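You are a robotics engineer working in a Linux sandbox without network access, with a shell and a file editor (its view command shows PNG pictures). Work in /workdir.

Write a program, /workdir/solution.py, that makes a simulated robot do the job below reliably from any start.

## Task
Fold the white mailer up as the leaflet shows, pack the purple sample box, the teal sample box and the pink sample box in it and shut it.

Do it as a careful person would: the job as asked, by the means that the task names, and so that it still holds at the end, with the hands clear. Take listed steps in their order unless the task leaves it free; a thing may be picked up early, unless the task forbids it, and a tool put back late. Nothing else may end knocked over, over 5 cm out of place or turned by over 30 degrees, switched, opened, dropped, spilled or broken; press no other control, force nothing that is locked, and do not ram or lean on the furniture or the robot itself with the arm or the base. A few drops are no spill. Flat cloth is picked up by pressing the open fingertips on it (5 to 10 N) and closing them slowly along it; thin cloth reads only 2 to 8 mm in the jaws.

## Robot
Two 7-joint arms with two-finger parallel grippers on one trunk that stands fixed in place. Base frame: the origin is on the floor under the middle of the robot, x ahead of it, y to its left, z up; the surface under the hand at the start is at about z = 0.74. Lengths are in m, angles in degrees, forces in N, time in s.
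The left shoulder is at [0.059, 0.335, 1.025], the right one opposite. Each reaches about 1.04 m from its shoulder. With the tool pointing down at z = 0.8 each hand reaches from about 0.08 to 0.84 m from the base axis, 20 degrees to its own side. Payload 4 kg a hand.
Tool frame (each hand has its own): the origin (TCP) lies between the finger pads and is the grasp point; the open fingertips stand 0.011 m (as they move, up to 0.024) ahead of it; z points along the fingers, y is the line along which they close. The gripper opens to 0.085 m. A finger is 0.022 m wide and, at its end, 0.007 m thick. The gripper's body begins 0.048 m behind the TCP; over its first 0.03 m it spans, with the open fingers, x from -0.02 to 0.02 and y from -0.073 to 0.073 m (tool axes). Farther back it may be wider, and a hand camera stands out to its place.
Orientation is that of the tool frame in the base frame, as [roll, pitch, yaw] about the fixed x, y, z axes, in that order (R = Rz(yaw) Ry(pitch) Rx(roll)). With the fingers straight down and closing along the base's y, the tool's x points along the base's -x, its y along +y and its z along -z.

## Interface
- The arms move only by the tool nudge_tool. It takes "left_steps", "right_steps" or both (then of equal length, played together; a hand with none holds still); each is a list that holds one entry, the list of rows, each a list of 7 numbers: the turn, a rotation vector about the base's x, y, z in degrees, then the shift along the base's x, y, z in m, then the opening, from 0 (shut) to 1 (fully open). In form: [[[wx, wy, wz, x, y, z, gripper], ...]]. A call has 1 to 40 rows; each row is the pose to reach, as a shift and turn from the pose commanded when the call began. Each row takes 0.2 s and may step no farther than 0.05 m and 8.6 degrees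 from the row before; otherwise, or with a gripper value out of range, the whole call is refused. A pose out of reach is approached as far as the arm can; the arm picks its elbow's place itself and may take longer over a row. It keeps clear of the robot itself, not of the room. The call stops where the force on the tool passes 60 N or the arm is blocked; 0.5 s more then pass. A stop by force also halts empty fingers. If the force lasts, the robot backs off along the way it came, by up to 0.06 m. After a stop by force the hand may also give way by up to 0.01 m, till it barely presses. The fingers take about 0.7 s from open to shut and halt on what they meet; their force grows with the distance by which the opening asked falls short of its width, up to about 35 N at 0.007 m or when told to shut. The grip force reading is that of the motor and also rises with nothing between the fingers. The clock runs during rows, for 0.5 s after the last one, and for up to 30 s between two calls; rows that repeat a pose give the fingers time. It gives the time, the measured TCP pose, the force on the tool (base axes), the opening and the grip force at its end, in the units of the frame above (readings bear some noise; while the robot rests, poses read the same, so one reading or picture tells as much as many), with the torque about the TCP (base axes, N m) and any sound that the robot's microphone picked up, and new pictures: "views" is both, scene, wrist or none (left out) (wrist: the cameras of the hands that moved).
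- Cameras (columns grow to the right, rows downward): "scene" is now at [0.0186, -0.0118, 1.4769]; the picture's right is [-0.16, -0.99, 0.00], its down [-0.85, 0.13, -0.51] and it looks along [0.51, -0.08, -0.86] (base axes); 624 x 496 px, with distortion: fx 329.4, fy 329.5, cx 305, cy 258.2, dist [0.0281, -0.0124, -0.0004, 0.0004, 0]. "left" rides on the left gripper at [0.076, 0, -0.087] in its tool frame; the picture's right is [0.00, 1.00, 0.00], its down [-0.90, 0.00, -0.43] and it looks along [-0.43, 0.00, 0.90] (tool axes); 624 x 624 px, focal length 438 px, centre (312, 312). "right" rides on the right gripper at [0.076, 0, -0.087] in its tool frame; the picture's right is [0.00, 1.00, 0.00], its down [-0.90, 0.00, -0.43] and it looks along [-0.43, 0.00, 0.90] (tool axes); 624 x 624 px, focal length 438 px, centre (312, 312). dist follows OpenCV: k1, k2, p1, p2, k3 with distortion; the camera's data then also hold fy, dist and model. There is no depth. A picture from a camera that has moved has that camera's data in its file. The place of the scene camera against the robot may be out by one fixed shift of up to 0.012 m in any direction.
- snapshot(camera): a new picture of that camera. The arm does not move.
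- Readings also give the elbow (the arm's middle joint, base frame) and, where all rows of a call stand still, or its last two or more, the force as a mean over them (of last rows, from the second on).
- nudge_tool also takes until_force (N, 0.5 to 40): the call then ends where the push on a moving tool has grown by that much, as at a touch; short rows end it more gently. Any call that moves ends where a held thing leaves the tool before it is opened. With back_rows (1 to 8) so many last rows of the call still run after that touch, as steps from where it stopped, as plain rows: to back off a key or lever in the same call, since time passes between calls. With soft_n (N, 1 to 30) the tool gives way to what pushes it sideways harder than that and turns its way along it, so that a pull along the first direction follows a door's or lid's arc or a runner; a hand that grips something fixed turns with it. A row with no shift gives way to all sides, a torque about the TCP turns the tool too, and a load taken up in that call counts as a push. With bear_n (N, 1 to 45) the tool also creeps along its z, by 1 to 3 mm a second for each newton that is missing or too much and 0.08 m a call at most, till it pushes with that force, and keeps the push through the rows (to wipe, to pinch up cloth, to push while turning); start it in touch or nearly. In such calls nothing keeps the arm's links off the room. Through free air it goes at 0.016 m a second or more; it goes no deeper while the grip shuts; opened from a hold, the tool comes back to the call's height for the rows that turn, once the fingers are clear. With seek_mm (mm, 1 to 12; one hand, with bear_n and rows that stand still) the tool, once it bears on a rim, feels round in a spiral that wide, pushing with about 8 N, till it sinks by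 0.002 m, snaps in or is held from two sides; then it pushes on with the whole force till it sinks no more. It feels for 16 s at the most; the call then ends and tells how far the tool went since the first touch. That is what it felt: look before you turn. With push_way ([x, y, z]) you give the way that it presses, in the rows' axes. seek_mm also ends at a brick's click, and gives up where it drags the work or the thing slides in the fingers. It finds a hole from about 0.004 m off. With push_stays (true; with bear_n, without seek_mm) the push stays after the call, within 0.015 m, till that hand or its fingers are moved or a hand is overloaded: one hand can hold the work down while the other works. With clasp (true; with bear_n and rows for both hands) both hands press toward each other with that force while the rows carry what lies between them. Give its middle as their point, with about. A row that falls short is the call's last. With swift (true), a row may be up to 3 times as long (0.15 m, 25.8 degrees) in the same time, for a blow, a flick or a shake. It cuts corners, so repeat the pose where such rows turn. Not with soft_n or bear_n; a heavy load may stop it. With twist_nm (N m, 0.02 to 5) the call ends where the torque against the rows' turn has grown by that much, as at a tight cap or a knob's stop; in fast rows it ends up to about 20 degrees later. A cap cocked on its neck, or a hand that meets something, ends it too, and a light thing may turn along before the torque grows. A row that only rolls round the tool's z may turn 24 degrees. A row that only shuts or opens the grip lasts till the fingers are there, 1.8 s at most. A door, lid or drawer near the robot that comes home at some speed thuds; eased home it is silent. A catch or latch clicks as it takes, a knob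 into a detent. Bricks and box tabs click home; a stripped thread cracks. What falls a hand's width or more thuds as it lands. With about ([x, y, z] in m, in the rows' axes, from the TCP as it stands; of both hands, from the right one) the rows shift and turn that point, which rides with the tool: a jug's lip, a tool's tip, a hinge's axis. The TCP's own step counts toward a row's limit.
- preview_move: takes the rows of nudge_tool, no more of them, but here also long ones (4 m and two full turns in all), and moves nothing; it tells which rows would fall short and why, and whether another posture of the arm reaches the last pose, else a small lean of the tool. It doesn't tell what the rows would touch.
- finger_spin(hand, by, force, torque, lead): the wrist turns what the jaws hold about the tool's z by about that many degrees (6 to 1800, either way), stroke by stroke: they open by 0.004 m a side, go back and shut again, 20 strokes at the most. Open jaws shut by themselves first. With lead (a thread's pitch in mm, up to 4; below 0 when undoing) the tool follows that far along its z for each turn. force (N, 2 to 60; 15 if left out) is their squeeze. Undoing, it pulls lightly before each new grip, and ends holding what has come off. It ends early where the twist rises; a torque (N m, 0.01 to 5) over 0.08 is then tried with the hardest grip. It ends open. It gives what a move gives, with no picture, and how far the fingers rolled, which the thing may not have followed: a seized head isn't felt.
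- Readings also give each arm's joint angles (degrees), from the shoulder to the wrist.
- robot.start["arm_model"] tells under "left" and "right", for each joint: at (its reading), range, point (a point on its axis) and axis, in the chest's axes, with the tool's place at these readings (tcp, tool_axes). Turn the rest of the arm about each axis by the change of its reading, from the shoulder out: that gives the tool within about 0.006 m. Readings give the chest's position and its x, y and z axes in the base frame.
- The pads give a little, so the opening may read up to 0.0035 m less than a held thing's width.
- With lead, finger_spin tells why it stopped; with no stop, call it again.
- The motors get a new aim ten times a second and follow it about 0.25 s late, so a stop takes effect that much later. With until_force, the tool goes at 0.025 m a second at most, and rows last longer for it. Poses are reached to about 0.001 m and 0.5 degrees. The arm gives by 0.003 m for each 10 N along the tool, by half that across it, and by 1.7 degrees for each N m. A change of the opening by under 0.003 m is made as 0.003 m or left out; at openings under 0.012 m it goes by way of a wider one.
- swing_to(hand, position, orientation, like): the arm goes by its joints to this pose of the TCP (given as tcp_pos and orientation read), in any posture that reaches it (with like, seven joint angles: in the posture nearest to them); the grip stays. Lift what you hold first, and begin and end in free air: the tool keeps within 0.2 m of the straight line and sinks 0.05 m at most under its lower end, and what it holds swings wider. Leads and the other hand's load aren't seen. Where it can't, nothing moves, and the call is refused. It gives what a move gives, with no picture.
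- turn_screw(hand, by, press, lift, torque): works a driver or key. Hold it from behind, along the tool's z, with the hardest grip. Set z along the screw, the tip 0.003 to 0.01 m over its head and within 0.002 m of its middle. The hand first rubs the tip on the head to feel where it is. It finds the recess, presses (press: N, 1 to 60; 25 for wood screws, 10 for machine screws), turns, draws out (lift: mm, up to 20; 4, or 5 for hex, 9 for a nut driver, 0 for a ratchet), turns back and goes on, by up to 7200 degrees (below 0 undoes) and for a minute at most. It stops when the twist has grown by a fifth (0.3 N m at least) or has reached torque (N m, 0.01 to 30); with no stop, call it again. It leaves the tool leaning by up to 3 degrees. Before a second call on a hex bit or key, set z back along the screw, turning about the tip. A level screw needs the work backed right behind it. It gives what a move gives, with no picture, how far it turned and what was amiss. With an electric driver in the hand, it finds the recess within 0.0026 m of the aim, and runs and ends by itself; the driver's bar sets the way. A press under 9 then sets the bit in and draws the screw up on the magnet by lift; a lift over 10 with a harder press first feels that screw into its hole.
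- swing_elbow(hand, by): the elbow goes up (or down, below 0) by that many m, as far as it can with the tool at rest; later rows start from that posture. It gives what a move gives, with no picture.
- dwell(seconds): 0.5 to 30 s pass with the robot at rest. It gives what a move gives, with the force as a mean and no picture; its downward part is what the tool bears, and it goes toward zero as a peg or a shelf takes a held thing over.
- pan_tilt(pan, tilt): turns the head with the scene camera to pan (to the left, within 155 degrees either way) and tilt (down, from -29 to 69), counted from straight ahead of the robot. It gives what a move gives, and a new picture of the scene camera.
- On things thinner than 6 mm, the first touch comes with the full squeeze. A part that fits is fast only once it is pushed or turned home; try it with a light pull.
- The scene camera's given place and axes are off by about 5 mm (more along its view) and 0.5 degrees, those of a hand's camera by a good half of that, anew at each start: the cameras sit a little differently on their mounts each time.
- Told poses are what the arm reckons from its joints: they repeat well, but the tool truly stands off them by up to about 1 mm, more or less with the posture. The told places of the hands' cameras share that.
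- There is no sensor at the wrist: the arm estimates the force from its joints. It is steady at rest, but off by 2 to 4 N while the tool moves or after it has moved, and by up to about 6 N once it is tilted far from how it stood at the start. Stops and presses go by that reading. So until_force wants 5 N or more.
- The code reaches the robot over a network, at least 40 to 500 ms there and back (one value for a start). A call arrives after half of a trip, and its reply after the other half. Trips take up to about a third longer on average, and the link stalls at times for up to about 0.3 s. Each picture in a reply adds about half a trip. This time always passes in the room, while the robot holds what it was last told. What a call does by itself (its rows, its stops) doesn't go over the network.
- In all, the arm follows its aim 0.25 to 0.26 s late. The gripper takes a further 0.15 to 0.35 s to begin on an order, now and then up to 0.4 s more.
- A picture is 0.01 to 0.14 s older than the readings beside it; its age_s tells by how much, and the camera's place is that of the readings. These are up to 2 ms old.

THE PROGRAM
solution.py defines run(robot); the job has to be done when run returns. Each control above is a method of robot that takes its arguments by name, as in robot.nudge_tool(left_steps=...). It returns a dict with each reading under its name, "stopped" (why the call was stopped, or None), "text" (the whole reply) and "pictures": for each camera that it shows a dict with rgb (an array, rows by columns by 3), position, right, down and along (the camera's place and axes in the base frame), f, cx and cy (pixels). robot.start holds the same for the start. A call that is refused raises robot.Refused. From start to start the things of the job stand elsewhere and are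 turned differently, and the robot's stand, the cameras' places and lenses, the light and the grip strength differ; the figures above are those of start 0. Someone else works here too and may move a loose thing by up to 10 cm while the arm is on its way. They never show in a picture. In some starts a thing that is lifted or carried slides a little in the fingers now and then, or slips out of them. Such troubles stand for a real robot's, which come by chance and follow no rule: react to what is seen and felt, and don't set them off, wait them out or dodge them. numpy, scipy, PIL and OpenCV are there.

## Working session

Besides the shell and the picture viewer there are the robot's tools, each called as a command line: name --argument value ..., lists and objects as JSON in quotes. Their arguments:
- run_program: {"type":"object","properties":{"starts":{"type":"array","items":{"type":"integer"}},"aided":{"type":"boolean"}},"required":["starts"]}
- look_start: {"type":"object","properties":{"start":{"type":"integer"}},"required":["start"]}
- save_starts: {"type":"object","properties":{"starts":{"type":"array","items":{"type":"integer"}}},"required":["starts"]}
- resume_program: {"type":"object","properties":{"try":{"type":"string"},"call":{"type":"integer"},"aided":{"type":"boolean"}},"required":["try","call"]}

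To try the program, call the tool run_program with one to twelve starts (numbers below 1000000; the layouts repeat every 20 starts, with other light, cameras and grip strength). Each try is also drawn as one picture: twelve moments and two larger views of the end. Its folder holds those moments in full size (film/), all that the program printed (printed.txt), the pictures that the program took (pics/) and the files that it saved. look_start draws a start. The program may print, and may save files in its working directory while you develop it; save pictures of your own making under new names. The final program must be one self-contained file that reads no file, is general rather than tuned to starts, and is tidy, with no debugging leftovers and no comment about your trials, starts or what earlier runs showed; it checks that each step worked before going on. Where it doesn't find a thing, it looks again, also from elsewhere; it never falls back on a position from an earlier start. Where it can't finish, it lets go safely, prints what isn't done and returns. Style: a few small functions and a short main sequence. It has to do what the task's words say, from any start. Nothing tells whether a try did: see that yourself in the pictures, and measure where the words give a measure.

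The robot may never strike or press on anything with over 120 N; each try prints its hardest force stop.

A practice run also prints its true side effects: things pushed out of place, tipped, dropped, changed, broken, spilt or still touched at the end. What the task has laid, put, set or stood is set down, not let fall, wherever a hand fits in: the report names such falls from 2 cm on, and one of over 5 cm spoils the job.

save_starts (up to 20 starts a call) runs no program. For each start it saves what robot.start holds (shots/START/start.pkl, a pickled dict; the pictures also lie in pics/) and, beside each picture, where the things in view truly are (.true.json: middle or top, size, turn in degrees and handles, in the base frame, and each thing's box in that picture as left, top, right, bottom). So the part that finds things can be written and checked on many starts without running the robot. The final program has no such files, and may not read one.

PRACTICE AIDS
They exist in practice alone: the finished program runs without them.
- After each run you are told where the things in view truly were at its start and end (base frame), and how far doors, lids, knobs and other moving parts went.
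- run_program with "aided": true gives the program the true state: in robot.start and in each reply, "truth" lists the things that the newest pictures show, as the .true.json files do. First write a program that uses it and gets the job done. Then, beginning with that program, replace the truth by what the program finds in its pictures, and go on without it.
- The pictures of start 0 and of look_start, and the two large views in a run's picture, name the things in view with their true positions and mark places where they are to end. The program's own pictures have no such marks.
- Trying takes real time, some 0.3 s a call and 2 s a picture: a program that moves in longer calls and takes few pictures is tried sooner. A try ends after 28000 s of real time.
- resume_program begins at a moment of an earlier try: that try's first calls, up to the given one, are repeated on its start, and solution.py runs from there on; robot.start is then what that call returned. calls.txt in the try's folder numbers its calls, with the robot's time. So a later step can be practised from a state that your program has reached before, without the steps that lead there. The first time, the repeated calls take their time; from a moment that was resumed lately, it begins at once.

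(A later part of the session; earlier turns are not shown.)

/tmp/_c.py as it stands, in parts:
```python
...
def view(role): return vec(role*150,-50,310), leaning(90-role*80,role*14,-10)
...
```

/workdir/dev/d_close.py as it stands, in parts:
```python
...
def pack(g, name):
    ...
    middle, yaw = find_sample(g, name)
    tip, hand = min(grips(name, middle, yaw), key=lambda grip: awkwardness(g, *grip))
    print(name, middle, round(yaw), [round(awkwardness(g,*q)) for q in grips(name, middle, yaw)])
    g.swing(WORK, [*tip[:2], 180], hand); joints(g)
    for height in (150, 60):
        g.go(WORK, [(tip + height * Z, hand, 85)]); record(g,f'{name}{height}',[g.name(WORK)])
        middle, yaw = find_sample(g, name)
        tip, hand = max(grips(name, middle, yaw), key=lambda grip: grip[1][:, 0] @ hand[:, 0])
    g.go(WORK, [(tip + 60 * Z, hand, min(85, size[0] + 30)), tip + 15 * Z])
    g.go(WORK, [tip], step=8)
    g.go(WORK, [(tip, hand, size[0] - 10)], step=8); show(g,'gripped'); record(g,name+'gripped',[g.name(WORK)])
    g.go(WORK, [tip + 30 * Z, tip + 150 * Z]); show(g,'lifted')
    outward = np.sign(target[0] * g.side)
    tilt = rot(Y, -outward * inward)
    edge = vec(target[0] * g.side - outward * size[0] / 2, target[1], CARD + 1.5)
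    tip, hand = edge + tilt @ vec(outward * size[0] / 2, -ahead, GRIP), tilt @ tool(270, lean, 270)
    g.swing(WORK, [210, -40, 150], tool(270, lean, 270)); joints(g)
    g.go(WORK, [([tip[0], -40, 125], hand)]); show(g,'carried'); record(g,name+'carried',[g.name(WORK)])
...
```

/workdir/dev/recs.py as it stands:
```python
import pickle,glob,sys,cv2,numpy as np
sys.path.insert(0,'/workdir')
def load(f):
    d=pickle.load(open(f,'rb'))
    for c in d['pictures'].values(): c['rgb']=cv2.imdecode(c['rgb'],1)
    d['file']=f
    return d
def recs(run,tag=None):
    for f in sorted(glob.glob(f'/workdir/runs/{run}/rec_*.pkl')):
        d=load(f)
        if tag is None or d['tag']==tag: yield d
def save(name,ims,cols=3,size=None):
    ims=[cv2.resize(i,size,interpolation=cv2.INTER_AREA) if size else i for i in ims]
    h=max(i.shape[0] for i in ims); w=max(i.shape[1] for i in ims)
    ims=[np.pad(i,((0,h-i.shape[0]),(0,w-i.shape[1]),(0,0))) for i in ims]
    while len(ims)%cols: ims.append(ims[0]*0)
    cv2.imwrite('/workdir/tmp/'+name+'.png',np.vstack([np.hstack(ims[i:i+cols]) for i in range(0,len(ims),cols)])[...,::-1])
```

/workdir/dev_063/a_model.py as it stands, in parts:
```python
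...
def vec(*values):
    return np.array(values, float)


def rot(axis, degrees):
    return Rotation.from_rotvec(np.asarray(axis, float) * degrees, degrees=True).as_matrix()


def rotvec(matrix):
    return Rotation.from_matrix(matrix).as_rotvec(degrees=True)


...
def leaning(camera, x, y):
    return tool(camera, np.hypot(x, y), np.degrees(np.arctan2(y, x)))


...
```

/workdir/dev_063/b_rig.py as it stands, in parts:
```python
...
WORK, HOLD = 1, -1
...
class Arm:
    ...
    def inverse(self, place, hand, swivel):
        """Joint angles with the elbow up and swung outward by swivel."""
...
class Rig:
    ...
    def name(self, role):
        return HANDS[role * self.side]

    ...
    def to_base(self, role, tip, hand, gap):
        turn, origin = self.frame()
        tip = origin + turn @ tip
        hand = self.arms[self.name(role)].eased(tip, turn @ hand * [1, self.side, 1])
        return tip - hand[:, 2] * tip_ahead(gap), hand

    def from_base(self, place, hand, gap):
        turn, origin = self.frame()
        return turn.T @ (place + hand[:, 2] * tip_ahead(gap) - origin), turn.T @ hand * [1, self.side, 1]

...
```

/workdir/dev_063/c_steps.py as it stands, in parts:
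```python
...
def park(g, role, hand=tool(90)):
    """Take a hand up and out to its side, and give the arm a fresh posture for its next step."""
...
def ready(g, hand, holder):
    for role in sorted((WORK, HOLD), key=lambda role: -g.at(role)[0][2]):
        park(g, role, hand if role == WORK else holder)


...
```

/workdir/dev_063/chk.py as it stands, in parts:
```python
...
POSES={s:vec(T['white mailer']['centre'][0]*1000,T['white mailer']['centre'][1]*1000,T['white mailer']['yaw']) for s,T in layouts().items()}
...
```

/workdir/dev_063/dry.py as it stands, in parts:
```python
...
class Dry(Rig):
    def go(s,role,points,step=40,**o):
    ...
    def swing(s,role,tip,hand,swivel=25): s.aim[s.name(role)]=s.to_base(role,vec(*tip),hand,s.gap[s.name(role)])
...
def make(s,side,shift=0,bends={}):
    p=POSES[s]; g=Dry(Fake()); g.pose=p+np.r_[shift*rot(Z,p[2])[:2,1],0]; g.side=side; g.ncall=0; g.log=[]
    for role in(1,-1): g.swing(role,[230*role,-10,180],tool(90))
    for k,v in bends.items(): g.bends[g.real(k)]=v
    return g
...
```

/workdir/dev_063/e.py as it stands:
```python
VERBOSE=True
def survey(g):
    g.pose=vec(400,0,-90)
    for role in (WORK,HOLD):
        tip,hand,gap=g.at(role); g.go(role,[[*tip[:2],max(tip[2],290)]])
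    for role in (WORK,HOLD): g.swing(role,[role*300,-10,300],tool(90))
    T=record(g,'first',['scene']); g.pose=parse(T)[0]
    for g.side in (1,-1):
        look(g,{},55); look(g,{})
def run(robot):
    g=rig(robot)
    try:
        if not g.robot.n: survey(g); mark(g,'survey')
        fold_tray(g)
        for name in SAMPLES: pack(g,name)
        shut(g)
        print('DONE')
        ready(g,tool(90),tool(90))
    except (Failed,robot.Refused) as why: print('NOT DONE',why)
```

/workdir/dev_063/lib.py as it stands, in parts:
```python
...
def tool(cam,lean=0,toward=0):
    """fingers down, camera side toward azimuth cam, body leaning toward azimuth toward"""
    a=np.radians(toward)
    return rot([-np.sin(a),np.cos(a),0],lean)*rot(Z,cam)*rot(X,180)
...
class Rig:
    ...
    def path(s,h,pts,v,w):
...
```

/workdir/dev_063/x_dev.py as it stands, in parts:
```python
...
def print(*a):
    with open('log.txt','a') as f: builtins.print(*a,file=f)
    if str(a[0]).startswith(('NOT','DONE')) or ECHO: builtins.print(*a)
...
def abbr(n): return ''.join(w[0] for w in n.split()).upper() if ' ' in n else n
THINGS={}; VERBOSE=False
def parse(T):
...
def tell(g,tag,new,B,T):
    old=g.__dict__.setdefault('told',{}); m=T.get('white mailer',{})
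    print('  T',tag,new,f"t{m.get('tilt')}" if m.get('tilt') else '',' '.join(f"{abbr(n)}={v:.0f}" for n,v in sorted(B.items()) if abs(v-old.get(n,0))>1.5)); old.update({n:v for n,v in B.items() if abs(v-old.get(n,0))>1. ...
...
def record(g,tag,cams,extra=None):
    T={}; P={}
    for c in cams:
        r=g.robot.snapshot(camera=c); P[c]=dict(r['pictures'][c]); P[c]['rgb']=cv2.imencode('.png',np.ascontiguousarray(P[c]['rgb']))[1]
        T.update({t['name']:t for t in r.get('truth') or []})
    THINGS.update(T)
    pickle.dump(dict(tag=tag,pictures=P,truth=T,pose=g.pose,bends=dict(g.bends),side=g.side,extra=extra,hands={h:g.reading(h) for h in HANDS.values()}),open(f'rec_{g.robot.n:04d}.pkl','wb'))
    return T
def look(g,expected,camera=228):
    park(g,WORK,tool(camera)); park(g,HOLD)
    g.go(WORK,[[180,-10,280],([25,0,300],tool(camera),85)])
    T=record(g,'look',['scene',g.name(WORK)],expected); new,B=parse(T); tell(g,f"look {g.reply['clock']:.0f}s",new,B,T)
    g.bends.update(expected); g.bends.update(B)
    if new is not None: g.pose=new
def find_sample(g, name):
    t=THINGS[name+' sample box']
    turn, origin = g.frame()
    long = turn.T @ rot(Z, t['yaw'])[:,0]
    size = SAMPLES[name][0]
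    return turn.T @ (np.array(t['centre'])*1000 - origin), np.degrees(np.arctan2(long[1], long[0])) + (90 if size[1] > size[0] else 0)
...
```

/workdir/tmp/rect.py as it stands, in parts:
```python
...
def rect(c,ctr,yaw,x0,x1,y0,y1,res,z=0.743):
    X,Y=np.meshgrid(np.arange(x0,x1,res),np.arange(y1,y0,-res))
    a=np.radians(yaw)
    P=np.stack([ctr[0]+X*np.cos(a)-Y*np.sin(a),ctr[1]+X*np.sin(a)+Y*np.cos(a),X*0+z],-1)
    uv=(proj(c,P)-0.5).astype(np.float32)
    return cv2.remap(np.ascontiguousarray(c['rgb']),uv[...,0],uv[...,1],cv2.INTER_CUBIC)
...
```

View /workdir/tmp/a.png

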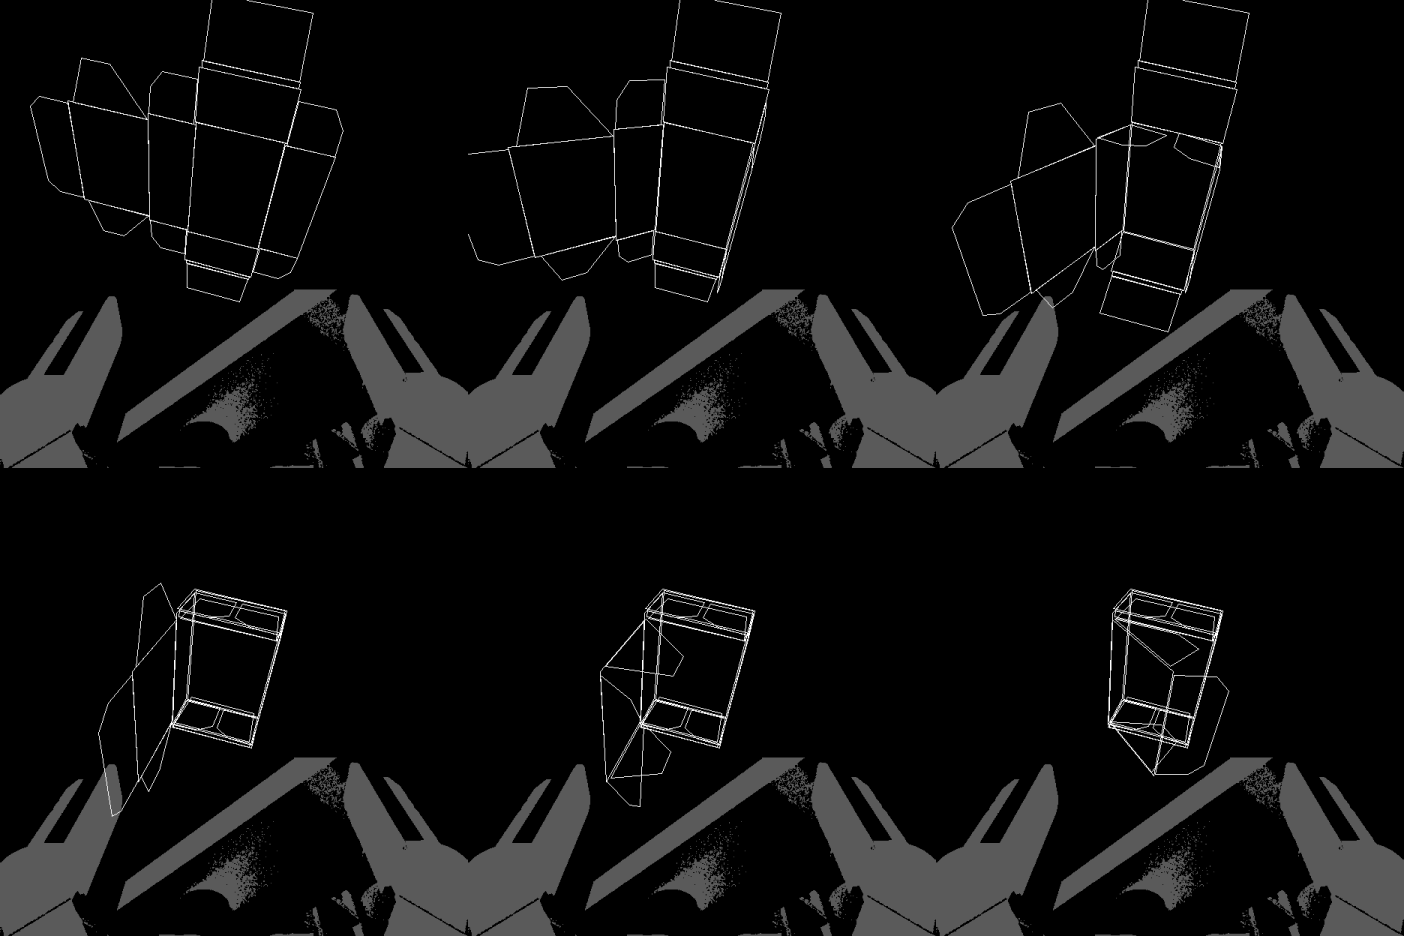

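```bash
cd /workdir; python3 - <<'EOF'
s=open('dev/x_dev.py').read()
a=s.index("def look(g,expected"); b=s.index("def find_sample")
s=s[:a]+'''def view(g, role):
    return vec(role * 150, -70, 300), leaning(90 - role * 70, role * 14, -12)
def look(g,expected):
    ready(g, view(g,WORK)[1], view(g,HOLD)[1])
    for role in (WORK,HOLD): g.go(role,[(*view(g,role),85)])
    T=record(g,'look',['scene','left','right'],expected); new,B=parse(T); tell(g,f"look {g.reply['clock']:.0f}s",new,B,T)
    g.bends.update(expected); g.bends.update(B)
    if new is not None: g.pose=new
'''+s[b:]
open('dev/x_dev.py','w').write(s)
s=open('dev/e.py').read()
s=s.replace('''    for g.side in (1,-1):
        look(g,{},55); look(g,{})
''','''    for role in (WORK,HOLD):
        for camera in (role*-20+90-role*40, role*-20+90+role*140):
            g.swing(role,[role*240,-10,300],tool(camera))
            g.go(role,[(vec(0,50,300)+20*rot(Z,camera)@X,tool(camera),85)]); record(g,'cal',[g.name(role)])
            g.go(role,[[role*240,-10,300]])
        park(g,role)
    look(g,{})
''').replace('VERBOSE=True','VERBOSE=False')
open('dev/e.py','w').write(s)
s=open('dev/d_close.py').read()
s=s.replace("    g.go(WORK, [(tip + 60 * Z, hand, min(85, size[0] + 30)), tip + 15 * Z])\n","    g.go(WORK, [(tip + 60 * Z, hand, min(85, size[0] + 30)), tip + 17 * Z]); record(g,f'{name}17',[g.name(WORK)])\n")
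open('dev/d_close.py','w').write(s)
EOF
echo 'STATE=""' > dev/state.py; dev/mk dev/e.py; dev/py <<'EOF'
from dry import *
for s in POSES:
    g=make(s,1); o=''
    for role in(1,-1):
      for tip,hand in [S.view(g,role)]+[(vec(0,50,300)+20*rot(Z,c)@X,tool(c)) for c in (role*-20+90-role*40, role*-20+90+role*140)]:
        p,h=g.to_base(role,tip,hand,85)
        q=g.arms[g.name(role)].inverse(p,h,25); o+=f" {q[3]:.0f}/{q[6]:.0f} t{np.linalg.norm(rotvec(g.from_base(p,h,85)[1]@hand.T)):.0f}"
    print(s,o)
EOF
```

```text
0  121/-151 t0 83/-132 t0 78/43 t0 112/-51 t0 73/-89 t0 74/86 t0
1  112/-30 t0 84/-77 t0 86/98 t0 109/-175 t0 67/-143 t0 59/34 t0
2  85/-68 t0 27/-81 t5 28/96 t3 102/-113 t0 29/-110 t0 28/67 t1
3  120/-79 t0 74/-107 t0 72/68 t0 111/-87 t0 58/-105 t0 56/71 t0
4  113/-42 t0 78/-85 t0 80/90 t0 117/-162 t0 77/-137 t0 71/39 t0
5  119/-85 t0 73/-109 t0 71/66 t0 110/-83 t0 56/-102 t0 55/74 t0
6  119/-32 t0 88/-85 t0 89/90 t0 113/-160 t0 68/-136 t0 62/41 t0
7  115/-139 t0 66/-128 t0 61/49 t0 123/-35 t0 89/-93 t0 90/82 t0
8  121/-38 t0 87/-91 t0 87/83 t0 117/-147 t0 71/-131 t0 66/45 t0
9  121/-118 t0 77/-122 t0 73/53 t0 124/-54 t0 86/-102 t0 85/72 t0
10  109/-40 t0 75/-81 t0 77/95 t0 113/-161 t0 68/-136 t0 62/40 t0
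11  98/-35 t0 69/-70 t0 73/106 t0 95/-157 t0 28/-129 t4 27/48 t7
12  95/-89 t0 28/-96 t4 28/81 t4 125/-57 t0 87/-105 t0 85/69 t0
13  106/-167 t0 56/-138 t0 48/39 t0 99/-38 t0 68/-72 t0 72/104 t0
14  106/-122 t0 42/-116 t0 36/61 t0 102/-59 t0 55/-86 t0 58/90 t0
15  105/-93 t0 42/-103 t0 40/73 t0 121/-68 t0 79/-104 t0 77/71 t0
16  121/-95 t0 76/-114 t0 73/61 t0 125/-70 t0 85/-109 t0 83/65 t0
17  113/-97 t0 60/-110 t0 58/66 t0 123/-65 t0 82/-105 t0 81/69 t0
18  120/-120 t0 75/-122 t0 71/53 t0 125/-47 t0 89/-102 t0 88/72 t0
19  101/-100 t0 28/-103 t0 28/74 t1 107/-72 t0 54/-95 t0 55/81 t0
```

run_program --starts '[21,33,39]' --aided true

```text
start 21: the program ran to its end; ended at 1363 s after 589 calls; force stops 0; side effects: none; picture: runs/065_start21/film.png
truly, at the start (base frame, m): white mailer middle [0.356, -0.096, 0.741], turned -65.0 degrees; purple sample box middle [0.385, 0.192, 0.748], turned 107.0 degrees; white mailer inside top [0.359, -0.094, 0.743], turned -65.0 degrees; teal sample box middle [0.554, 0.202, 0.748], turned -73.0 degrees; pink sample box middle [0.583, -0.208, 0.748], turned 21.0 degrees; white mailer right outer wall middle [0.407, -0.205, 0.741], turned to -0.0 degrees (shut 90.0, open 0.0); white mailer right wall top middle [0.422, -0.236, 0.741], turned to 0.0 degrees (shut 90.0, open 0.0); white mailer right back ear middle [0.481, -0.158, 0.741], turned to 0.0 degrees (shut 90.0, open 0.0); white mailer right inner wall middle [0.437, -0.267, 0.741], turned to 0.0 degrees (shut 90.0, open 0.0); white mailer right front ear middle [0.325, -0.233, 0.741], turned to -0.0 degrees (shut 90.0, open 0.0); white mailer back wall middle [0.435, -0.058, 0.741], turned to -0.0 degrees (shut 90.0, open 0.0); white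 mailer right lid wing middle [0.557, -0.112, 0.741], turned to 0.0 degrees (shut 90.0, open 0.0); white mailer front wall middle [0.277, -0.134, 0.741], turned to 0.0 degrees (shut 90.0, open 0.0); white mailer left lid wing middle [0.471, 0.069, 0.741], turned to 0.0 degrees (shut 90.0, open 0.0); white mailer lid middle [0.513, -0.021, 0.741], turned to -0.0 degrees (shut 90.0, open 0.0); white mailer left back ear middle [0.387, 0.04, 0.741], turned to 0.0 degrees (shut 90.0, open 0.0)
truly, at the end (base frame, m): pink sample box middle [0.648, -0.178, 0.748], turned 21.0 degrees; white mailer right wall top middle [0.397, -0.17, 0.804], turned to 92.9 degrees (shut 90.0, open 0.0); white mailer left wall top middle [0.33, -0.013, 0.804], turned to 92.4 degrees (shut 90.0, open 0.0); white mailer right outer wall middle [0.398, -0.173, 0.773], turned to 89.6 degrees (shut 90.0, open 0.0); white mailer left outer wall middle [0.329, -0.01, 0.773], turned to 89.6 degrees (shut 90.0, open 0.0); white mailer left lid wing middle [0.335, -0.022, 0.779], turned to 94.3 degrees (shut 90.0, open 0.0); white mailer right lid wing middle [0.393, -0.158, 0.78], turned to 99.4 degrees (shut 90.0, open 0.0); white mailer right inner wall middle [0.395, -0.166, 0.773], turned to 86.4 degrees (shut 90.0, open 0.0); white mailer left inner wall middle [0.331, -0.017, 0.773], turned to 87.0 degrees (shut 90.0, open 0.0); teal box middle [0.49, -0.47, 0.758], turned -90.0 degrees; white mailer lid middle [0.364, -0.091, 0.803], turned to 91.5 degrees (shut 90.0, open 0.0); white mailer tuck flap middle [0.314, -0.112, 0.773], turned to 88.1 degrees (shut 90.0, open 0.0); white mailer front wall middle [0.311, -0.114, 0.773], turned to 89.6 degrees (shut 90.0, open 0.0); white mailer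 back wall middle [0.415, -0.069, 0.773], turned to 90.5 degrees (shut 90.0, open 0.0); purple wrapped soap middle [0.45, -0.635, 0.762], turned -90.0 degrees; cream wrapped soap middle [0.37, -0.635, 0.762], turned -90.0 degrees
truly, parts that move: white mailer right outer wall turns from 90 (shut) to 0 (open) degrees: -0 at the start, -0 to 90.8 on the way, 89.6 at the end; white mailer right wall top turns from 90 (shut) to 0 (open) degrees: 0 at the start, -0.5 to 94.8 on the way, 92.9 at the end; white mailer right back ear turns from 90 (shut) to 0 (open) degrees: 0 at the start, -1.9 to 139.2 on the way, 89.5 at the end; white mailer right inner wall turns from 90 (shut) to 0 (open) degrees: 0 at the start, 0 to 102.9 on the way, 86.4 at the end; white mailer right front ear turns from 90 (shut) to 0 (open) degrees: -0 at the start, -20.7 to 158.3 on the way, 89.5 at the end; white mailer back wall turns from 90 (shut) to 0 (open) degrees: -0 at the start, -0.1 to 92.4 on the way, 90.5 at the end; white mailer right lid wing turns from 90 (shut) to 0 (open) degrees: 0 at the start, -1.4 to 171.3 on the way, 99.4 at the end; white mailer front wall turns from 90 (shut) to 0 (open) degrees: 0 at the start, 0 to 145.6 on the way, 89.6 at the end
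DONE

start 33: the program ran to its end; ended at 1411 s after 566 calls; force stops 0; side effects: none; picture: runs/065_start33/film.png
truly, at the start (base frame, m): white mailer middle [0.432, 0.08, 0.741], turned -118.0 degrees; purple sample box middle [0.552, 0.341, 0.748], turned 146.0 degrees; white mailer inside top [0.436, 0.079, 0.743], turned -118.0 degrees; teal sample box middle [0.671, 0.213, 0.748], turned -44.0 degrees; pink sample box middle [0.66, -0.188, 0.748], turned 27.0 degrees; white mailer left inner wall middle [0.522, 0.247, 0.741], turned to 0.0 degrees (shut 90.0, open 0.0); white mailer left wall top middle [0.506, 0.217, 0.741], turned to 0.0 degrees (shut 90.0, open 0.0); white mailer right back ear middle [0.457, -0.057, 0.741], turned to 0.0 degrees (shut 90.0, open 0.0); white mailer left front ear middle [0.408, 0.218, 0.741], turned to -0.0 degrees (shut 90.0, open 0.0); white mailer right lid wing middle [0.539, -0.09, 0.741], turned to 0.0 degrees (shut 90.0, open 0.0); white mailer right outer wall middle [0.376, -0.025, 0.741], turned to -0.0 degrees (shut 90.0, open 0.0); white mailer right wall top middle [0.359, -0.056, 0.741], turned to 0.0 degrees (shut 90.0, open 0.0); white mailer left outer wall middle [0.489, 0.186, 0.741], turned to -0.0 degrees (shut 90.0, open 0.0); white mailer right inner wall middle [0.343, -0.086, 0.741], turned to 0.0 degrees (shut 90.0, open 0.0); white mailer back wall middle [0.51, 0.039, 0.741], turned to -0.0 degrees (shut 90.0, open 0.0); roller bush middle [0.6, 0.57, 0.745], turned -90.0 degrees
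truly, at the end (base frame, m): teal sample box middle [0.507, 0.272, 0.748], turned -132.0 degrees; white mailer right wall top middle [0.417, -0.004, 0.804], turned to 91.7 degrees (shut 90.0, open 0.0); white mailer left wall top middle [0.482, 0.154, 0.804], turned to 93.0 degrees (shut 90.0, open 0.0); white mailer right outer wall middle [0.415, -0.007, 0.773], turned to 89.6 degrees (shut 90.0, open 0.0); white mailer left outer wall middle [0.483, 0.157, 0.773], turned to 89.6 degrees (shut 90.0, open 0.0); white mailer right lid wing middle [0.422, 0.006, 0.779], turned to 96.6 degrees (shut 90.0, open 0.0); white mailer right inner wall middle [0.418, 0.0, 0.773], turned to 87.6 degrees (shut 90.0, open 0.0); white mailer left inner wall middle [0.481, 0.15, 0.773], turned to 86.4 degrees (shut 90.0, open 0.0); white mailer left lid wing middle [0.479, 0.142, 0.78], turned to 100.5 degrees (shut 90.0, open 0.0); white mailer lid middle [0.45, 0.075, 0.802], turned to 91.5 degrees (shut 90.0, open 0.0); white mailer tuck flap middle [0.4, 0.096, 0.772], turned to 88.1 degrees (shut 90.0, open 0.0); white mailer front wall middle [0.397, 0.097, 0.773], turned to 89.6 degrees (shut 90.0, open 0.0); white mailer back wall middle [0.501, 0.053, 0.773], turned to 90.7 degrees (shut 90.0, open 0.0); pinch roller middle [0.68, 0.53, 0.751], turned -90.0 degrees; roller bush middle [0.6, 0.57, 0.745], turned -90.0 degrees; roller bush middle [0.6, 0.63, 0.745], turned -90.0 degrees
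truly, parts that move: white mailer left inner wall turns from 90 (shut) to 0 (open) degrees: 0 at the start, 0 to 109.8 on the way, 86.4 at the end; white mailer left wall top turns from 90 (shut) to 0 (open) degrees: 0 at the start, -0.4 to 98.8 on the way, 93 at the end; white mailer right back ear turns from 90 (shut) to 0 (open) degrees: 0 at the start, -1.3 to 141.5 on the way, 89.5 at the end; white mailer left front ear turns from 90 (shut) to 0 (open) degrees: -0 at the start, -16.3 to 157.8 on the way, 89.5 at the end; white mailer right lid wing turns from 90 (shut) to 0 (open) degrees: 0 at the start, -1.4 to 166.3 on the way, 96.6 at the end; white mailer right outer wall turns from 90 (shut) to 0 (open) degrees: -0 at the start, -0.1 to 91.1 on the way, 89.6 at the end; white mailer right wall top turns from 90 (shut) to 0 (open) degrees: 0 at the start, -0.4 to 94 on the way, 91.7 at the end; white mailer left outer wall turns from 90 (shut) to 0 (open) degrees: -0 at the start, -0 to 90.4 on the way, 89.6 at the end
DONE

start 39: the program ran to its end; ended at 1423 s after 570 calls; force stops 0; side effects: none; picture: runs/065_start39/film.png
truly, at the start (base frame, m): white mailer middle [0.503, 0.064, 0.741], turned -90.0 degrees; purple sample box middle [0.577, 0.346, 0.748], turned -86.0 degrees; white mailer inside top [0.507, 0.064, 0.743], turned -90.0 degrees; teal sample box middle [0.703, 0.358, 0.748], turned 169.0 degrees; pink sample box middle [0.738, -0.131, 0.748], turned 98.0 degrees; white mailer right inner wall middle [0.501, -0.125, 0.741], turned to 0.0 degrees (shut 90.0, open 0.0); white mailer right wall top middle [0.501, -0.091, 0.741], turned to 0.0 degrees (shut 90.0, open 0.0); white mailer right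 outer wall middle [0.502, -0.056, 0.741], turned to -0.0 degrees (shut 90.0, open 0.0); white mailer right back ear middle [0.588, -0.046, 0.741], turned to 0.0 degrees (shut 90.0, open 0.0); white mailer right front ear middle [0.415, -0.045, 0.741], turned to -0.0 degrees (shut 90.0, open 0.0); white mailer left inner wall middle [0.504, 0.253, 0.741], turned to 0.0 degrees (shut 90.0, open 0.0); white mailer left wall top middle [0.504, 0.219, 0.741], turned to 0.0 degrees (shut 90.0, open 0.0); white mailer right lid wing middle [0.677, -0.037, 0.741], turned to 0.0 degrees (shut 90.0, open 0.0); white mailer left outer wall middle [0.504, 0.184, 0.741], turned to -0.0 degrees (shut 90.0, open 0.0); white mailer left front ear middle [0.417, 0.175, 0.741], turned to -0.0 degrees (shut 90.0, open 0.0); white mailer back wall middle [0.591, 0.064, 0.741], turned to -0.0 degrees (shut 90.0, open 0.0)
truly, at the end (base frame, m): white mailer right wall top middle [0.512, -0.021, 0.804], turned to 91.3 degrees (shut 90.0, open 0.0); white mailer left wall top middle [0.509, 0.15, 0.804], turned to 92.8 degrees (shut 90.0, open 0.0); white mailer right outer wall middle [0.512, -0.024, 0.773], turned to 89.6 degrees (shut 90.0, open 0.0); white mailer left outer wall middle [0.509, 0.153, 0.773], turned to 89.6 degrees (shut 90.0, open 0.0); white mailer right lid wing middle [0.513, -0.009, 0.779], turned to 97.7 degrees (shut 90.0, open 0.0); white mailer right inner wall middle [0.512, -0.017, 0.773], turned to 88.0 degrees (shut 90.0, open 0.0); white mailer left lid wing middle [0.51, 0.138, 0.779], turned to 98.2 degrees (shut 90.0, open 0.0); white mailer left inner wall middle [0.509, 0.146, 0.773], turned to 86.6 degrees (shut 90.0, open 0.0); white mailer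 lid middle [0.511, 0.065, 0.802], turned to 91.5 degrees (shut 90.0, open 0.0); white mailer front wall middle [0.454, 0.064, 0.773], turned to 89.6 degrees (shut 90.0, open 0.0); white mailer tuck flap middle [0.457, 0.064, 0.772], turned to 88.1 degrees (shut 90.0, open 0.0); white mailer back wall middle [0.566, 0.066, 0.773], turned to 90.8 degrees (shut 90.0, open 0.0); teal box middle [0.64, -0.42, 0.758], turned -90.0 degrees; roller bush middle [0.65, 0.57, 0.745], turned -90.0 degrees; pinch roller middle [0.73, 0.53, 0.751], turned -90.0 degrees; roller bush middle [0.65, 0.63, 0.745], turned -90.0 degrees
truly, parts that move: white mailer right inner wall turns from 90 (shut) to 0 (open) degrees: 0 at the start, 0 to 110.1 on the way, 88 at the end; white mailer right wall top turns from 90 (shut) to 0 (open) degrees: 0 at the start, -0.8 to 93.9 on the way, 91.3 at the end; white mailer right outer wall turns from 90 (shut) to 0 (open) degrees: -0 at the start, -0 to 90.9 on the way, 89.6 at the end; white mailer right back ear turns from 90 (shut) to 0 (open) degrees: 0 at the start, -2 to 142 on the way, 89.5 at the end; white mailer right front ear turns from 90 (shut) to 0 (open) degrees: -0 at the start, -17.2 to 155.3 on the way, 89.5 at the end; white mailer left inner wall turns from 90 (shut) to 0 (open) degrees: 0 at the start, 0 to 99.5 on the way, 86.6 at the end; white mailer left wall top turns from 90 (shut) to 0 (open) degrees: 0 at the start, -0.4 to 98.9 on the way, 92.8 at the end; white mailer right lid wing turns from 90 (shut) to 0 (open) degrees: 0 at the start, -1.4 to 167.7 on the way, 97.7 at the end
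DONE
```

```bash
cd /workdir; sed -n '/## teal/,/## pink/p' runs/065_start21/log.txt | cut -c1-170;  sed -n '/## purple/,/## teal/p' runs/065_start33/log.txt | cut -c1-170; for s in 21 33 39; do echo == $s; grep -E "^##|cut short" runs/065_start$s/log.txt | cut -c3-140 | tr '\n' ';' ; grep IN runs/065_start$s/log.txt | tail -1; done
dev/py <<'EOF'
from recs import *
for run,n in(('065_start21','pink'),('065_start33','teal')):
    ims=[]
    for d in recs(run):
        if d['tag'].startswith(n):
            t=d['truth'].get(n+' sample box',{}); h=list(d['pictures'])[0]; print(d['tag'],t.get('centre'),t.get('yaw'),t.get('tilt'),d['hands'][h][0].round()); ims.append(d['pictures'][h]['rgb'])
    save(n,ims,size=(400,400))
EOF
```

```text
## teal 437
pink [195.7 158.4   8. ] 87 [1, -1]
   q [ -3  38 -26  75  13  71  88]
   [1043] gripped R p[186.7 212.6  16.4] e[ 1.4  7.7 10.4] F[ 0.5  5.4 10.9] g52
   [1045] lifted R p[186.2 205.5 154.9] e[ 0.9  0.6 -1.1] F[-1.2  1.1 -2.5] g50
   q [ -13   20  -24  112   11   54 -173]
   [1062] carried R p[ 21.4 -40.2 126.2] e[ 0.9 -0.2  1.2] F[-1.   0.3 -3. ] g50
   [1066] down R p[ 20.6 -34.   16. ] e[ 0.1 -0.   0.4] F[ 0.5 -0.2 -2. ] g50
  T look 1091s [359.  -93.  -66.2]  
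  IN  purple [-39.2  15.1  11. ] -90 t0 teal [33.2 25.8 11. ] 0 t0
## pink 471
## purple 379
teal [217.8 152.4   8. ] 111 [3, 3, 2, 3]
   q [  6  44 -25  66  34  71  99]
   [986] gripped L p[211.8 150.2   5.4] e[-1.3 -0.4 -0.6] F[ 1.8 -0.8 -1.1] g49
   [988] lifted L p[212.8 149.5 156.1] e[-0.3 -1.1  0.1] F[ 2.3 -0.8 -1.6] g49
   ! 395 swing_to heard: thud | stopped (left hand): LEFT; RESET
   q [ -22   23  -29  111    2   37 -144]
   [1002] carried L p[-31.7 -39.5 124.8] e[-0.5  0.5 -0.2] F[ 0.6 -1.4 -0.6] g40
   [1006] down L p[-31.6  21.9  16.1] e[-0.4  0.9  0.5] F[ 1.4 -0.8  1. ] g40
  T look 1034s [ 445.7   72.  -113. ]  
  IN  purple [-38.5  16.6  11. ] 90 t0
## teal 413
== 21
 survey 34; raise_front-1 57; push_front-1 80; push_front-1 104; lift_back-1 126; push_back-1 148; fold_ears1 184; fold_ears-1 220; right_back-1 241; raise_side1 266; roll_side1 306; raise_side-1 331; roll_side-1 369; purple 403; teal 437; pink 471; fold_wing-1 490; fold_wing1 508; crease_flap1 530; crease_lid1 549; tuck_in1 568; press_lid1 585;  IN  purple [-39.2  15.1  11. ] -90 t0 teal [33.2 25.8 11. ] 0 t0
== 33
 survey 34; raise_front1 57; push_front1 80; lift_back1 103; push_back1 125; fold_ears-1 161; fold_ears1 197; right_back1 218; raise_side1 243; roll_side1 282; raise_side-1 307; roll_side-1 345; purple 379; teal 413; pink 447; fold_wing-1 466; fold_wing1 485; crease_flap-1 507; crease_lid-1 526; tuck_in-1 545; press_lid-1 562;  IN  purple [-38.5  16.6  11. ] 90 t0 pink [ 21.2 -24.3  11. ] -1 t0
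== 39
 survey 34; raise_front1 59; push_front1 82; lift_back-1 106; push_back-1 128; fold_ears1 164; fold_ears-1 200; right_back-1 222; raise_side1 247; roll_side1 285; raise_side-1 312; roll_side-1 351; purple 385; teal 419; pink 453; fold_wing-1 471; fold_wing1 489; crease_flap-1 511; crease_lid-1 530; tuck_in-1 549; press_lid-1 566;  IN  purple [-38.8  15.8  11. ] 89 t0 teal [33.3 25.9 11. ] 0 t0 pink [ 21.7 -26.9  11. ] -1 t0
pink150 [0.583, -0.208, 0.748] 21.0 0 [ 580. -199.  906.]
pink60 [0.625, -0.189, 0.748] 22.0 0 [ 580. -199.  816.]
pink17 [0.656, -0.175, 0.748] 22.0 0 [ 622. -180.  773.]
pinkgripped [0.651, -0.177, 0.748] 22.0 0 [ 629. -179.  777.]
pinkcarried [0.648, -0.178, 0.748] 21.0 0 [ 331. -125.  887.]
pinkplaced [0.648, -0.178, 0.748] 21.0 0 [ 331. -102.  907.]
teal150 [0.671, 0.213, 0.748] -44.0 0 [665. 207. 906.]
teal60 [0.671, 0.213, 0.748] -44.0 0 [665. 207. 816.]
teal17 [0.671, 0.213, 0.748] -44.0 0 [665. 207. 775.]
tealgripped [0.67, 0.212, 0.751] -44.0 0 [663. 204. 767.]
tealcarried [0.507, 0.272, 0.748] -132.0 0 [393.  65. 886.]
tealplaced [0.507, 0.272, 0.748] -132.0 0 [415.  89. 909.]
```

View /workdir/tmp/teal.png

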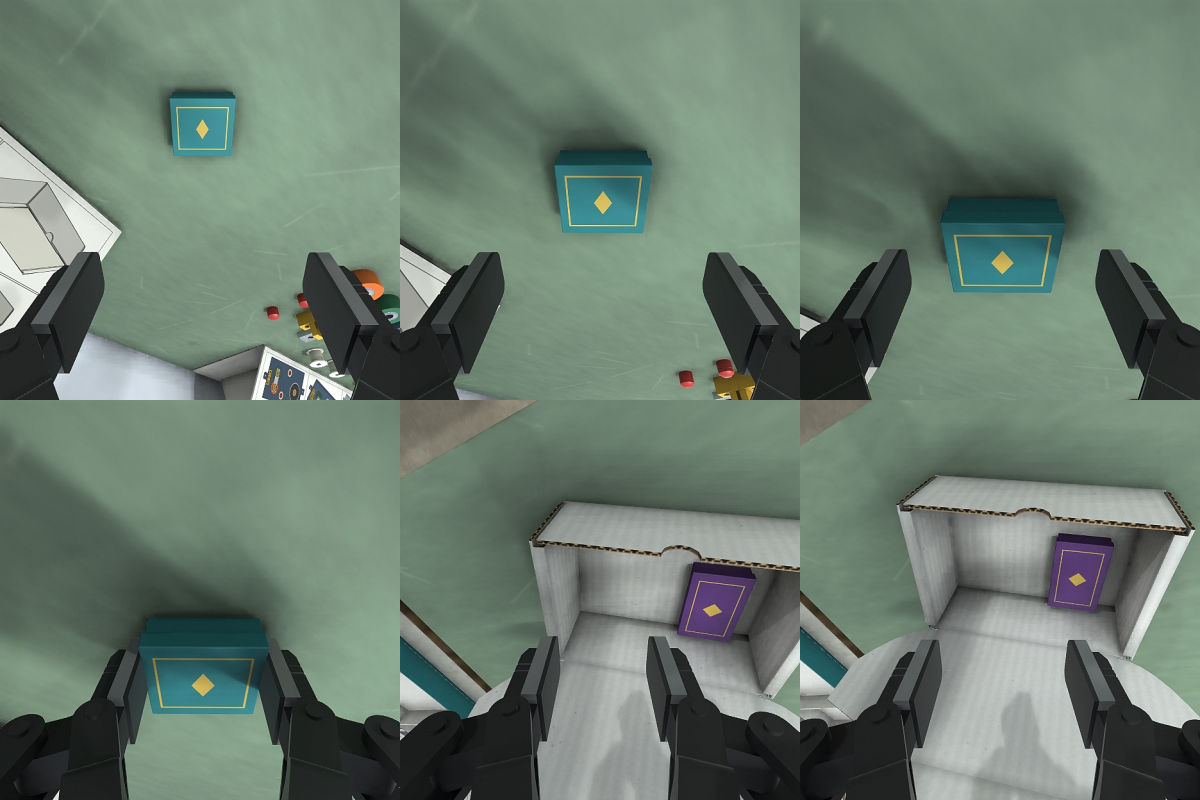

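```bash
cd /workdir; dev/py <<'EOF'
from recs import *
sys.path.insert(0,'/workdir/tmp')
from rect import rect,grid
import solution as S
ims=[]
for run in('065_start21','065_start33','065_start39'):
    for d in recs(run,'cal'):
        h,c=list(d['pictures'].items())[0]
        g=cv2.cvtColor(c['rgb'],cv2.COLOR_RGB2GRAY).astype(float); print(run,h,c['f'],round(np.percentile(np.hypot(*np.gradient(g)),99.5),1),c['position'])
d=list(recs('065_start33','cal'))
for n,t in d[0]['truth'].items():
    if 'mailer' in n: print({k:v for k,v in t.items() if k not in('box',)})
p=S.parse(d[0]['truth'])[0]; print(p)
b=(-0.235,0.235,-0.13,0.30,0.00033)
save('a',[rect(list(x['pictures'].values())[0],p[:2]/1000,p[2],*b) for x in d],cols=2,size=(712,650))
EOF
```

```text
065_start21 right 438.4 53.4 [ 0.5 -0.1  1.1]
065_start21 right 438.4 59.6 [ 0.3 -0.   1.1]
065_start21 left 438.4 59.1 [0.4 0.  1.1]
065_start21 left 438.4 59.1 [ 0.4 -0.2  1.1]
065_start33 right 438.4 45.0 [ 0.5 -0.   1.1]
065_start33 right 438.4 45.0 [0.5 0.2 1.1]
065_start33 left 438.4 99.6 [0.6 0.1 1.1]
065_start33 left 438.4 114.9 [0.4 0.  1.1]
065_start39 right 438.4 52.7 [ 0.6 -0.   1.1]
065_start39 right 438.4 54.9 [0.5 0.1 1.1]
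065_start39 left 438.4 58.9 [0.6 0.1 1.1]
065_start39 left 438.4 63.7 [ 0.5 -0.   1.1]
{'name': 'white mailer', 'centre': [0.432, 0.08, 0.741], 'size': [0.176, 0.113, 0.003], 'yaw': -118.0, 'tilt': 0, 'foot_top_z': [0.74, 0.743]}
{'name': 'white mailer inside', 'top': [0.436, 0.079, 0.743], 'size': [0.132, 0.086], 'yaw': -118.0}
{'name': 'white mailer back wall', 'centre': [0.51, 0.039, 0.741], 'moves': 'turns', 'axis': [-0.47, -0.88, 0.0], 'pivot': [0.482, 0.054, 0.741], 'now': -0.0, 'shut_open': [90.0, 0.0]}
{'name': 'white mailer left front ear', 'centre': [0.408, 0.218, 0.741], 'handles': [[0.421, 0.234, 0.741]], 'moves': 'turns', 'axis': [0.88, -0.47, 0.0], 'pivot': [0.394, 0.197, 0.741], 'now': -0.0, 'shut_open': [90.0, 0.0]}
{'name': 'white mailer right back ear', 'centre': [0.457, -0.057, 0.741], 'handles': [[0.444, -0.073, 0.741]], 'moves': 'turns', 'axis': [-0.88, 0.47, 0.0], 'pivot': [0.471, -0.036, 0.741], 'now': 0.0, 'shut_open': [90.0, 0.0]}
{'name': 'white mailer lid', 'centre': [0.586, -0.002, 0.741], 'moves': 'turns', 'axis': [-0.47, -0.88, 0.0], 'pivot': [0.538, 0.024, 0.741], 'now': -0.0, 'shut_open': [90.0, 0.0]}
{'name': 'white mailer right outer wall', 'centre': [0.376, -0.025, 0.741], 'moves': 'turns', 'axis': [-0.88, 0.47, 0.0], 'pivot': [0.391, 0.003, 0.741], 'now': -0.0, 'shut_open': [90.0, 0.0]}
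{'name': 'white mailer left back ear', 'centre': [0.561, 0.137, 0.741], 'handles': [[0.567, 0.156, 0.741]], 'moves': 'turns', 'axis': [0.88, -0.47, 0.0], 'pivot': [0.551, 0.113, 0.741], 'now': 0.0, 'shut_open': [90.0, 0.0]}
{'name': 'white mailer left inner wall', 'centre': [0.522, 0.247, 0.741], 'handles': [[0.533, 0.268, 0.741]], 'moves': 'turns', 'axis': [0.88, -0.47, 0.0], 'pivot': [0.507, 0.22, 0.741], 'now': 0.0, 'shut_open': [90.0, 0.0]}
{'name': 'white mailer left wall top', 'centre': [0.506, 0.217, 0.741], 'moves': 'turns', 'axis': [0.88, -0.47, 0.0], 'pivot': [0.504, 0.214, 0.741], 'now': 0.0, 'shut_open': [90.0, 0.0]}
{'name': 'white mailer right lid wing', 'centre': [0.539, -0.09, 0.741], 'handles': [[0.539, -0.116, 0.741]], 'moves': 'turns', 'axis': [-0.88, 0.47, 0.0], 'pivot': [0.548, -0.069, 0.741], 'now': 0.0, 'shut_open': [90.0, 0.0]}
{'name': 'white mailer front wall', 'centre': [0.355, 0.122, 0.741], 'moves': 'turns', 'axis': [0.47, 0.88, 0.0], 'pivot': [0.383, 0.107, 0.741], 'now': 0.0, 'shut_open': [90.0, 0.0]}
{'name': 'white mailer left outer wall', 'centre': [0.489, 0.186, 0.741], 'moves': 'turns', 'axis': [0.88, -0.47, 0.0], 'pivot': [0.474, 0.158, 0.741], 'now': -0.0, 'shut_open': [90.0, 0.0]}
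[ 432.4   80.4 -118.1]
```

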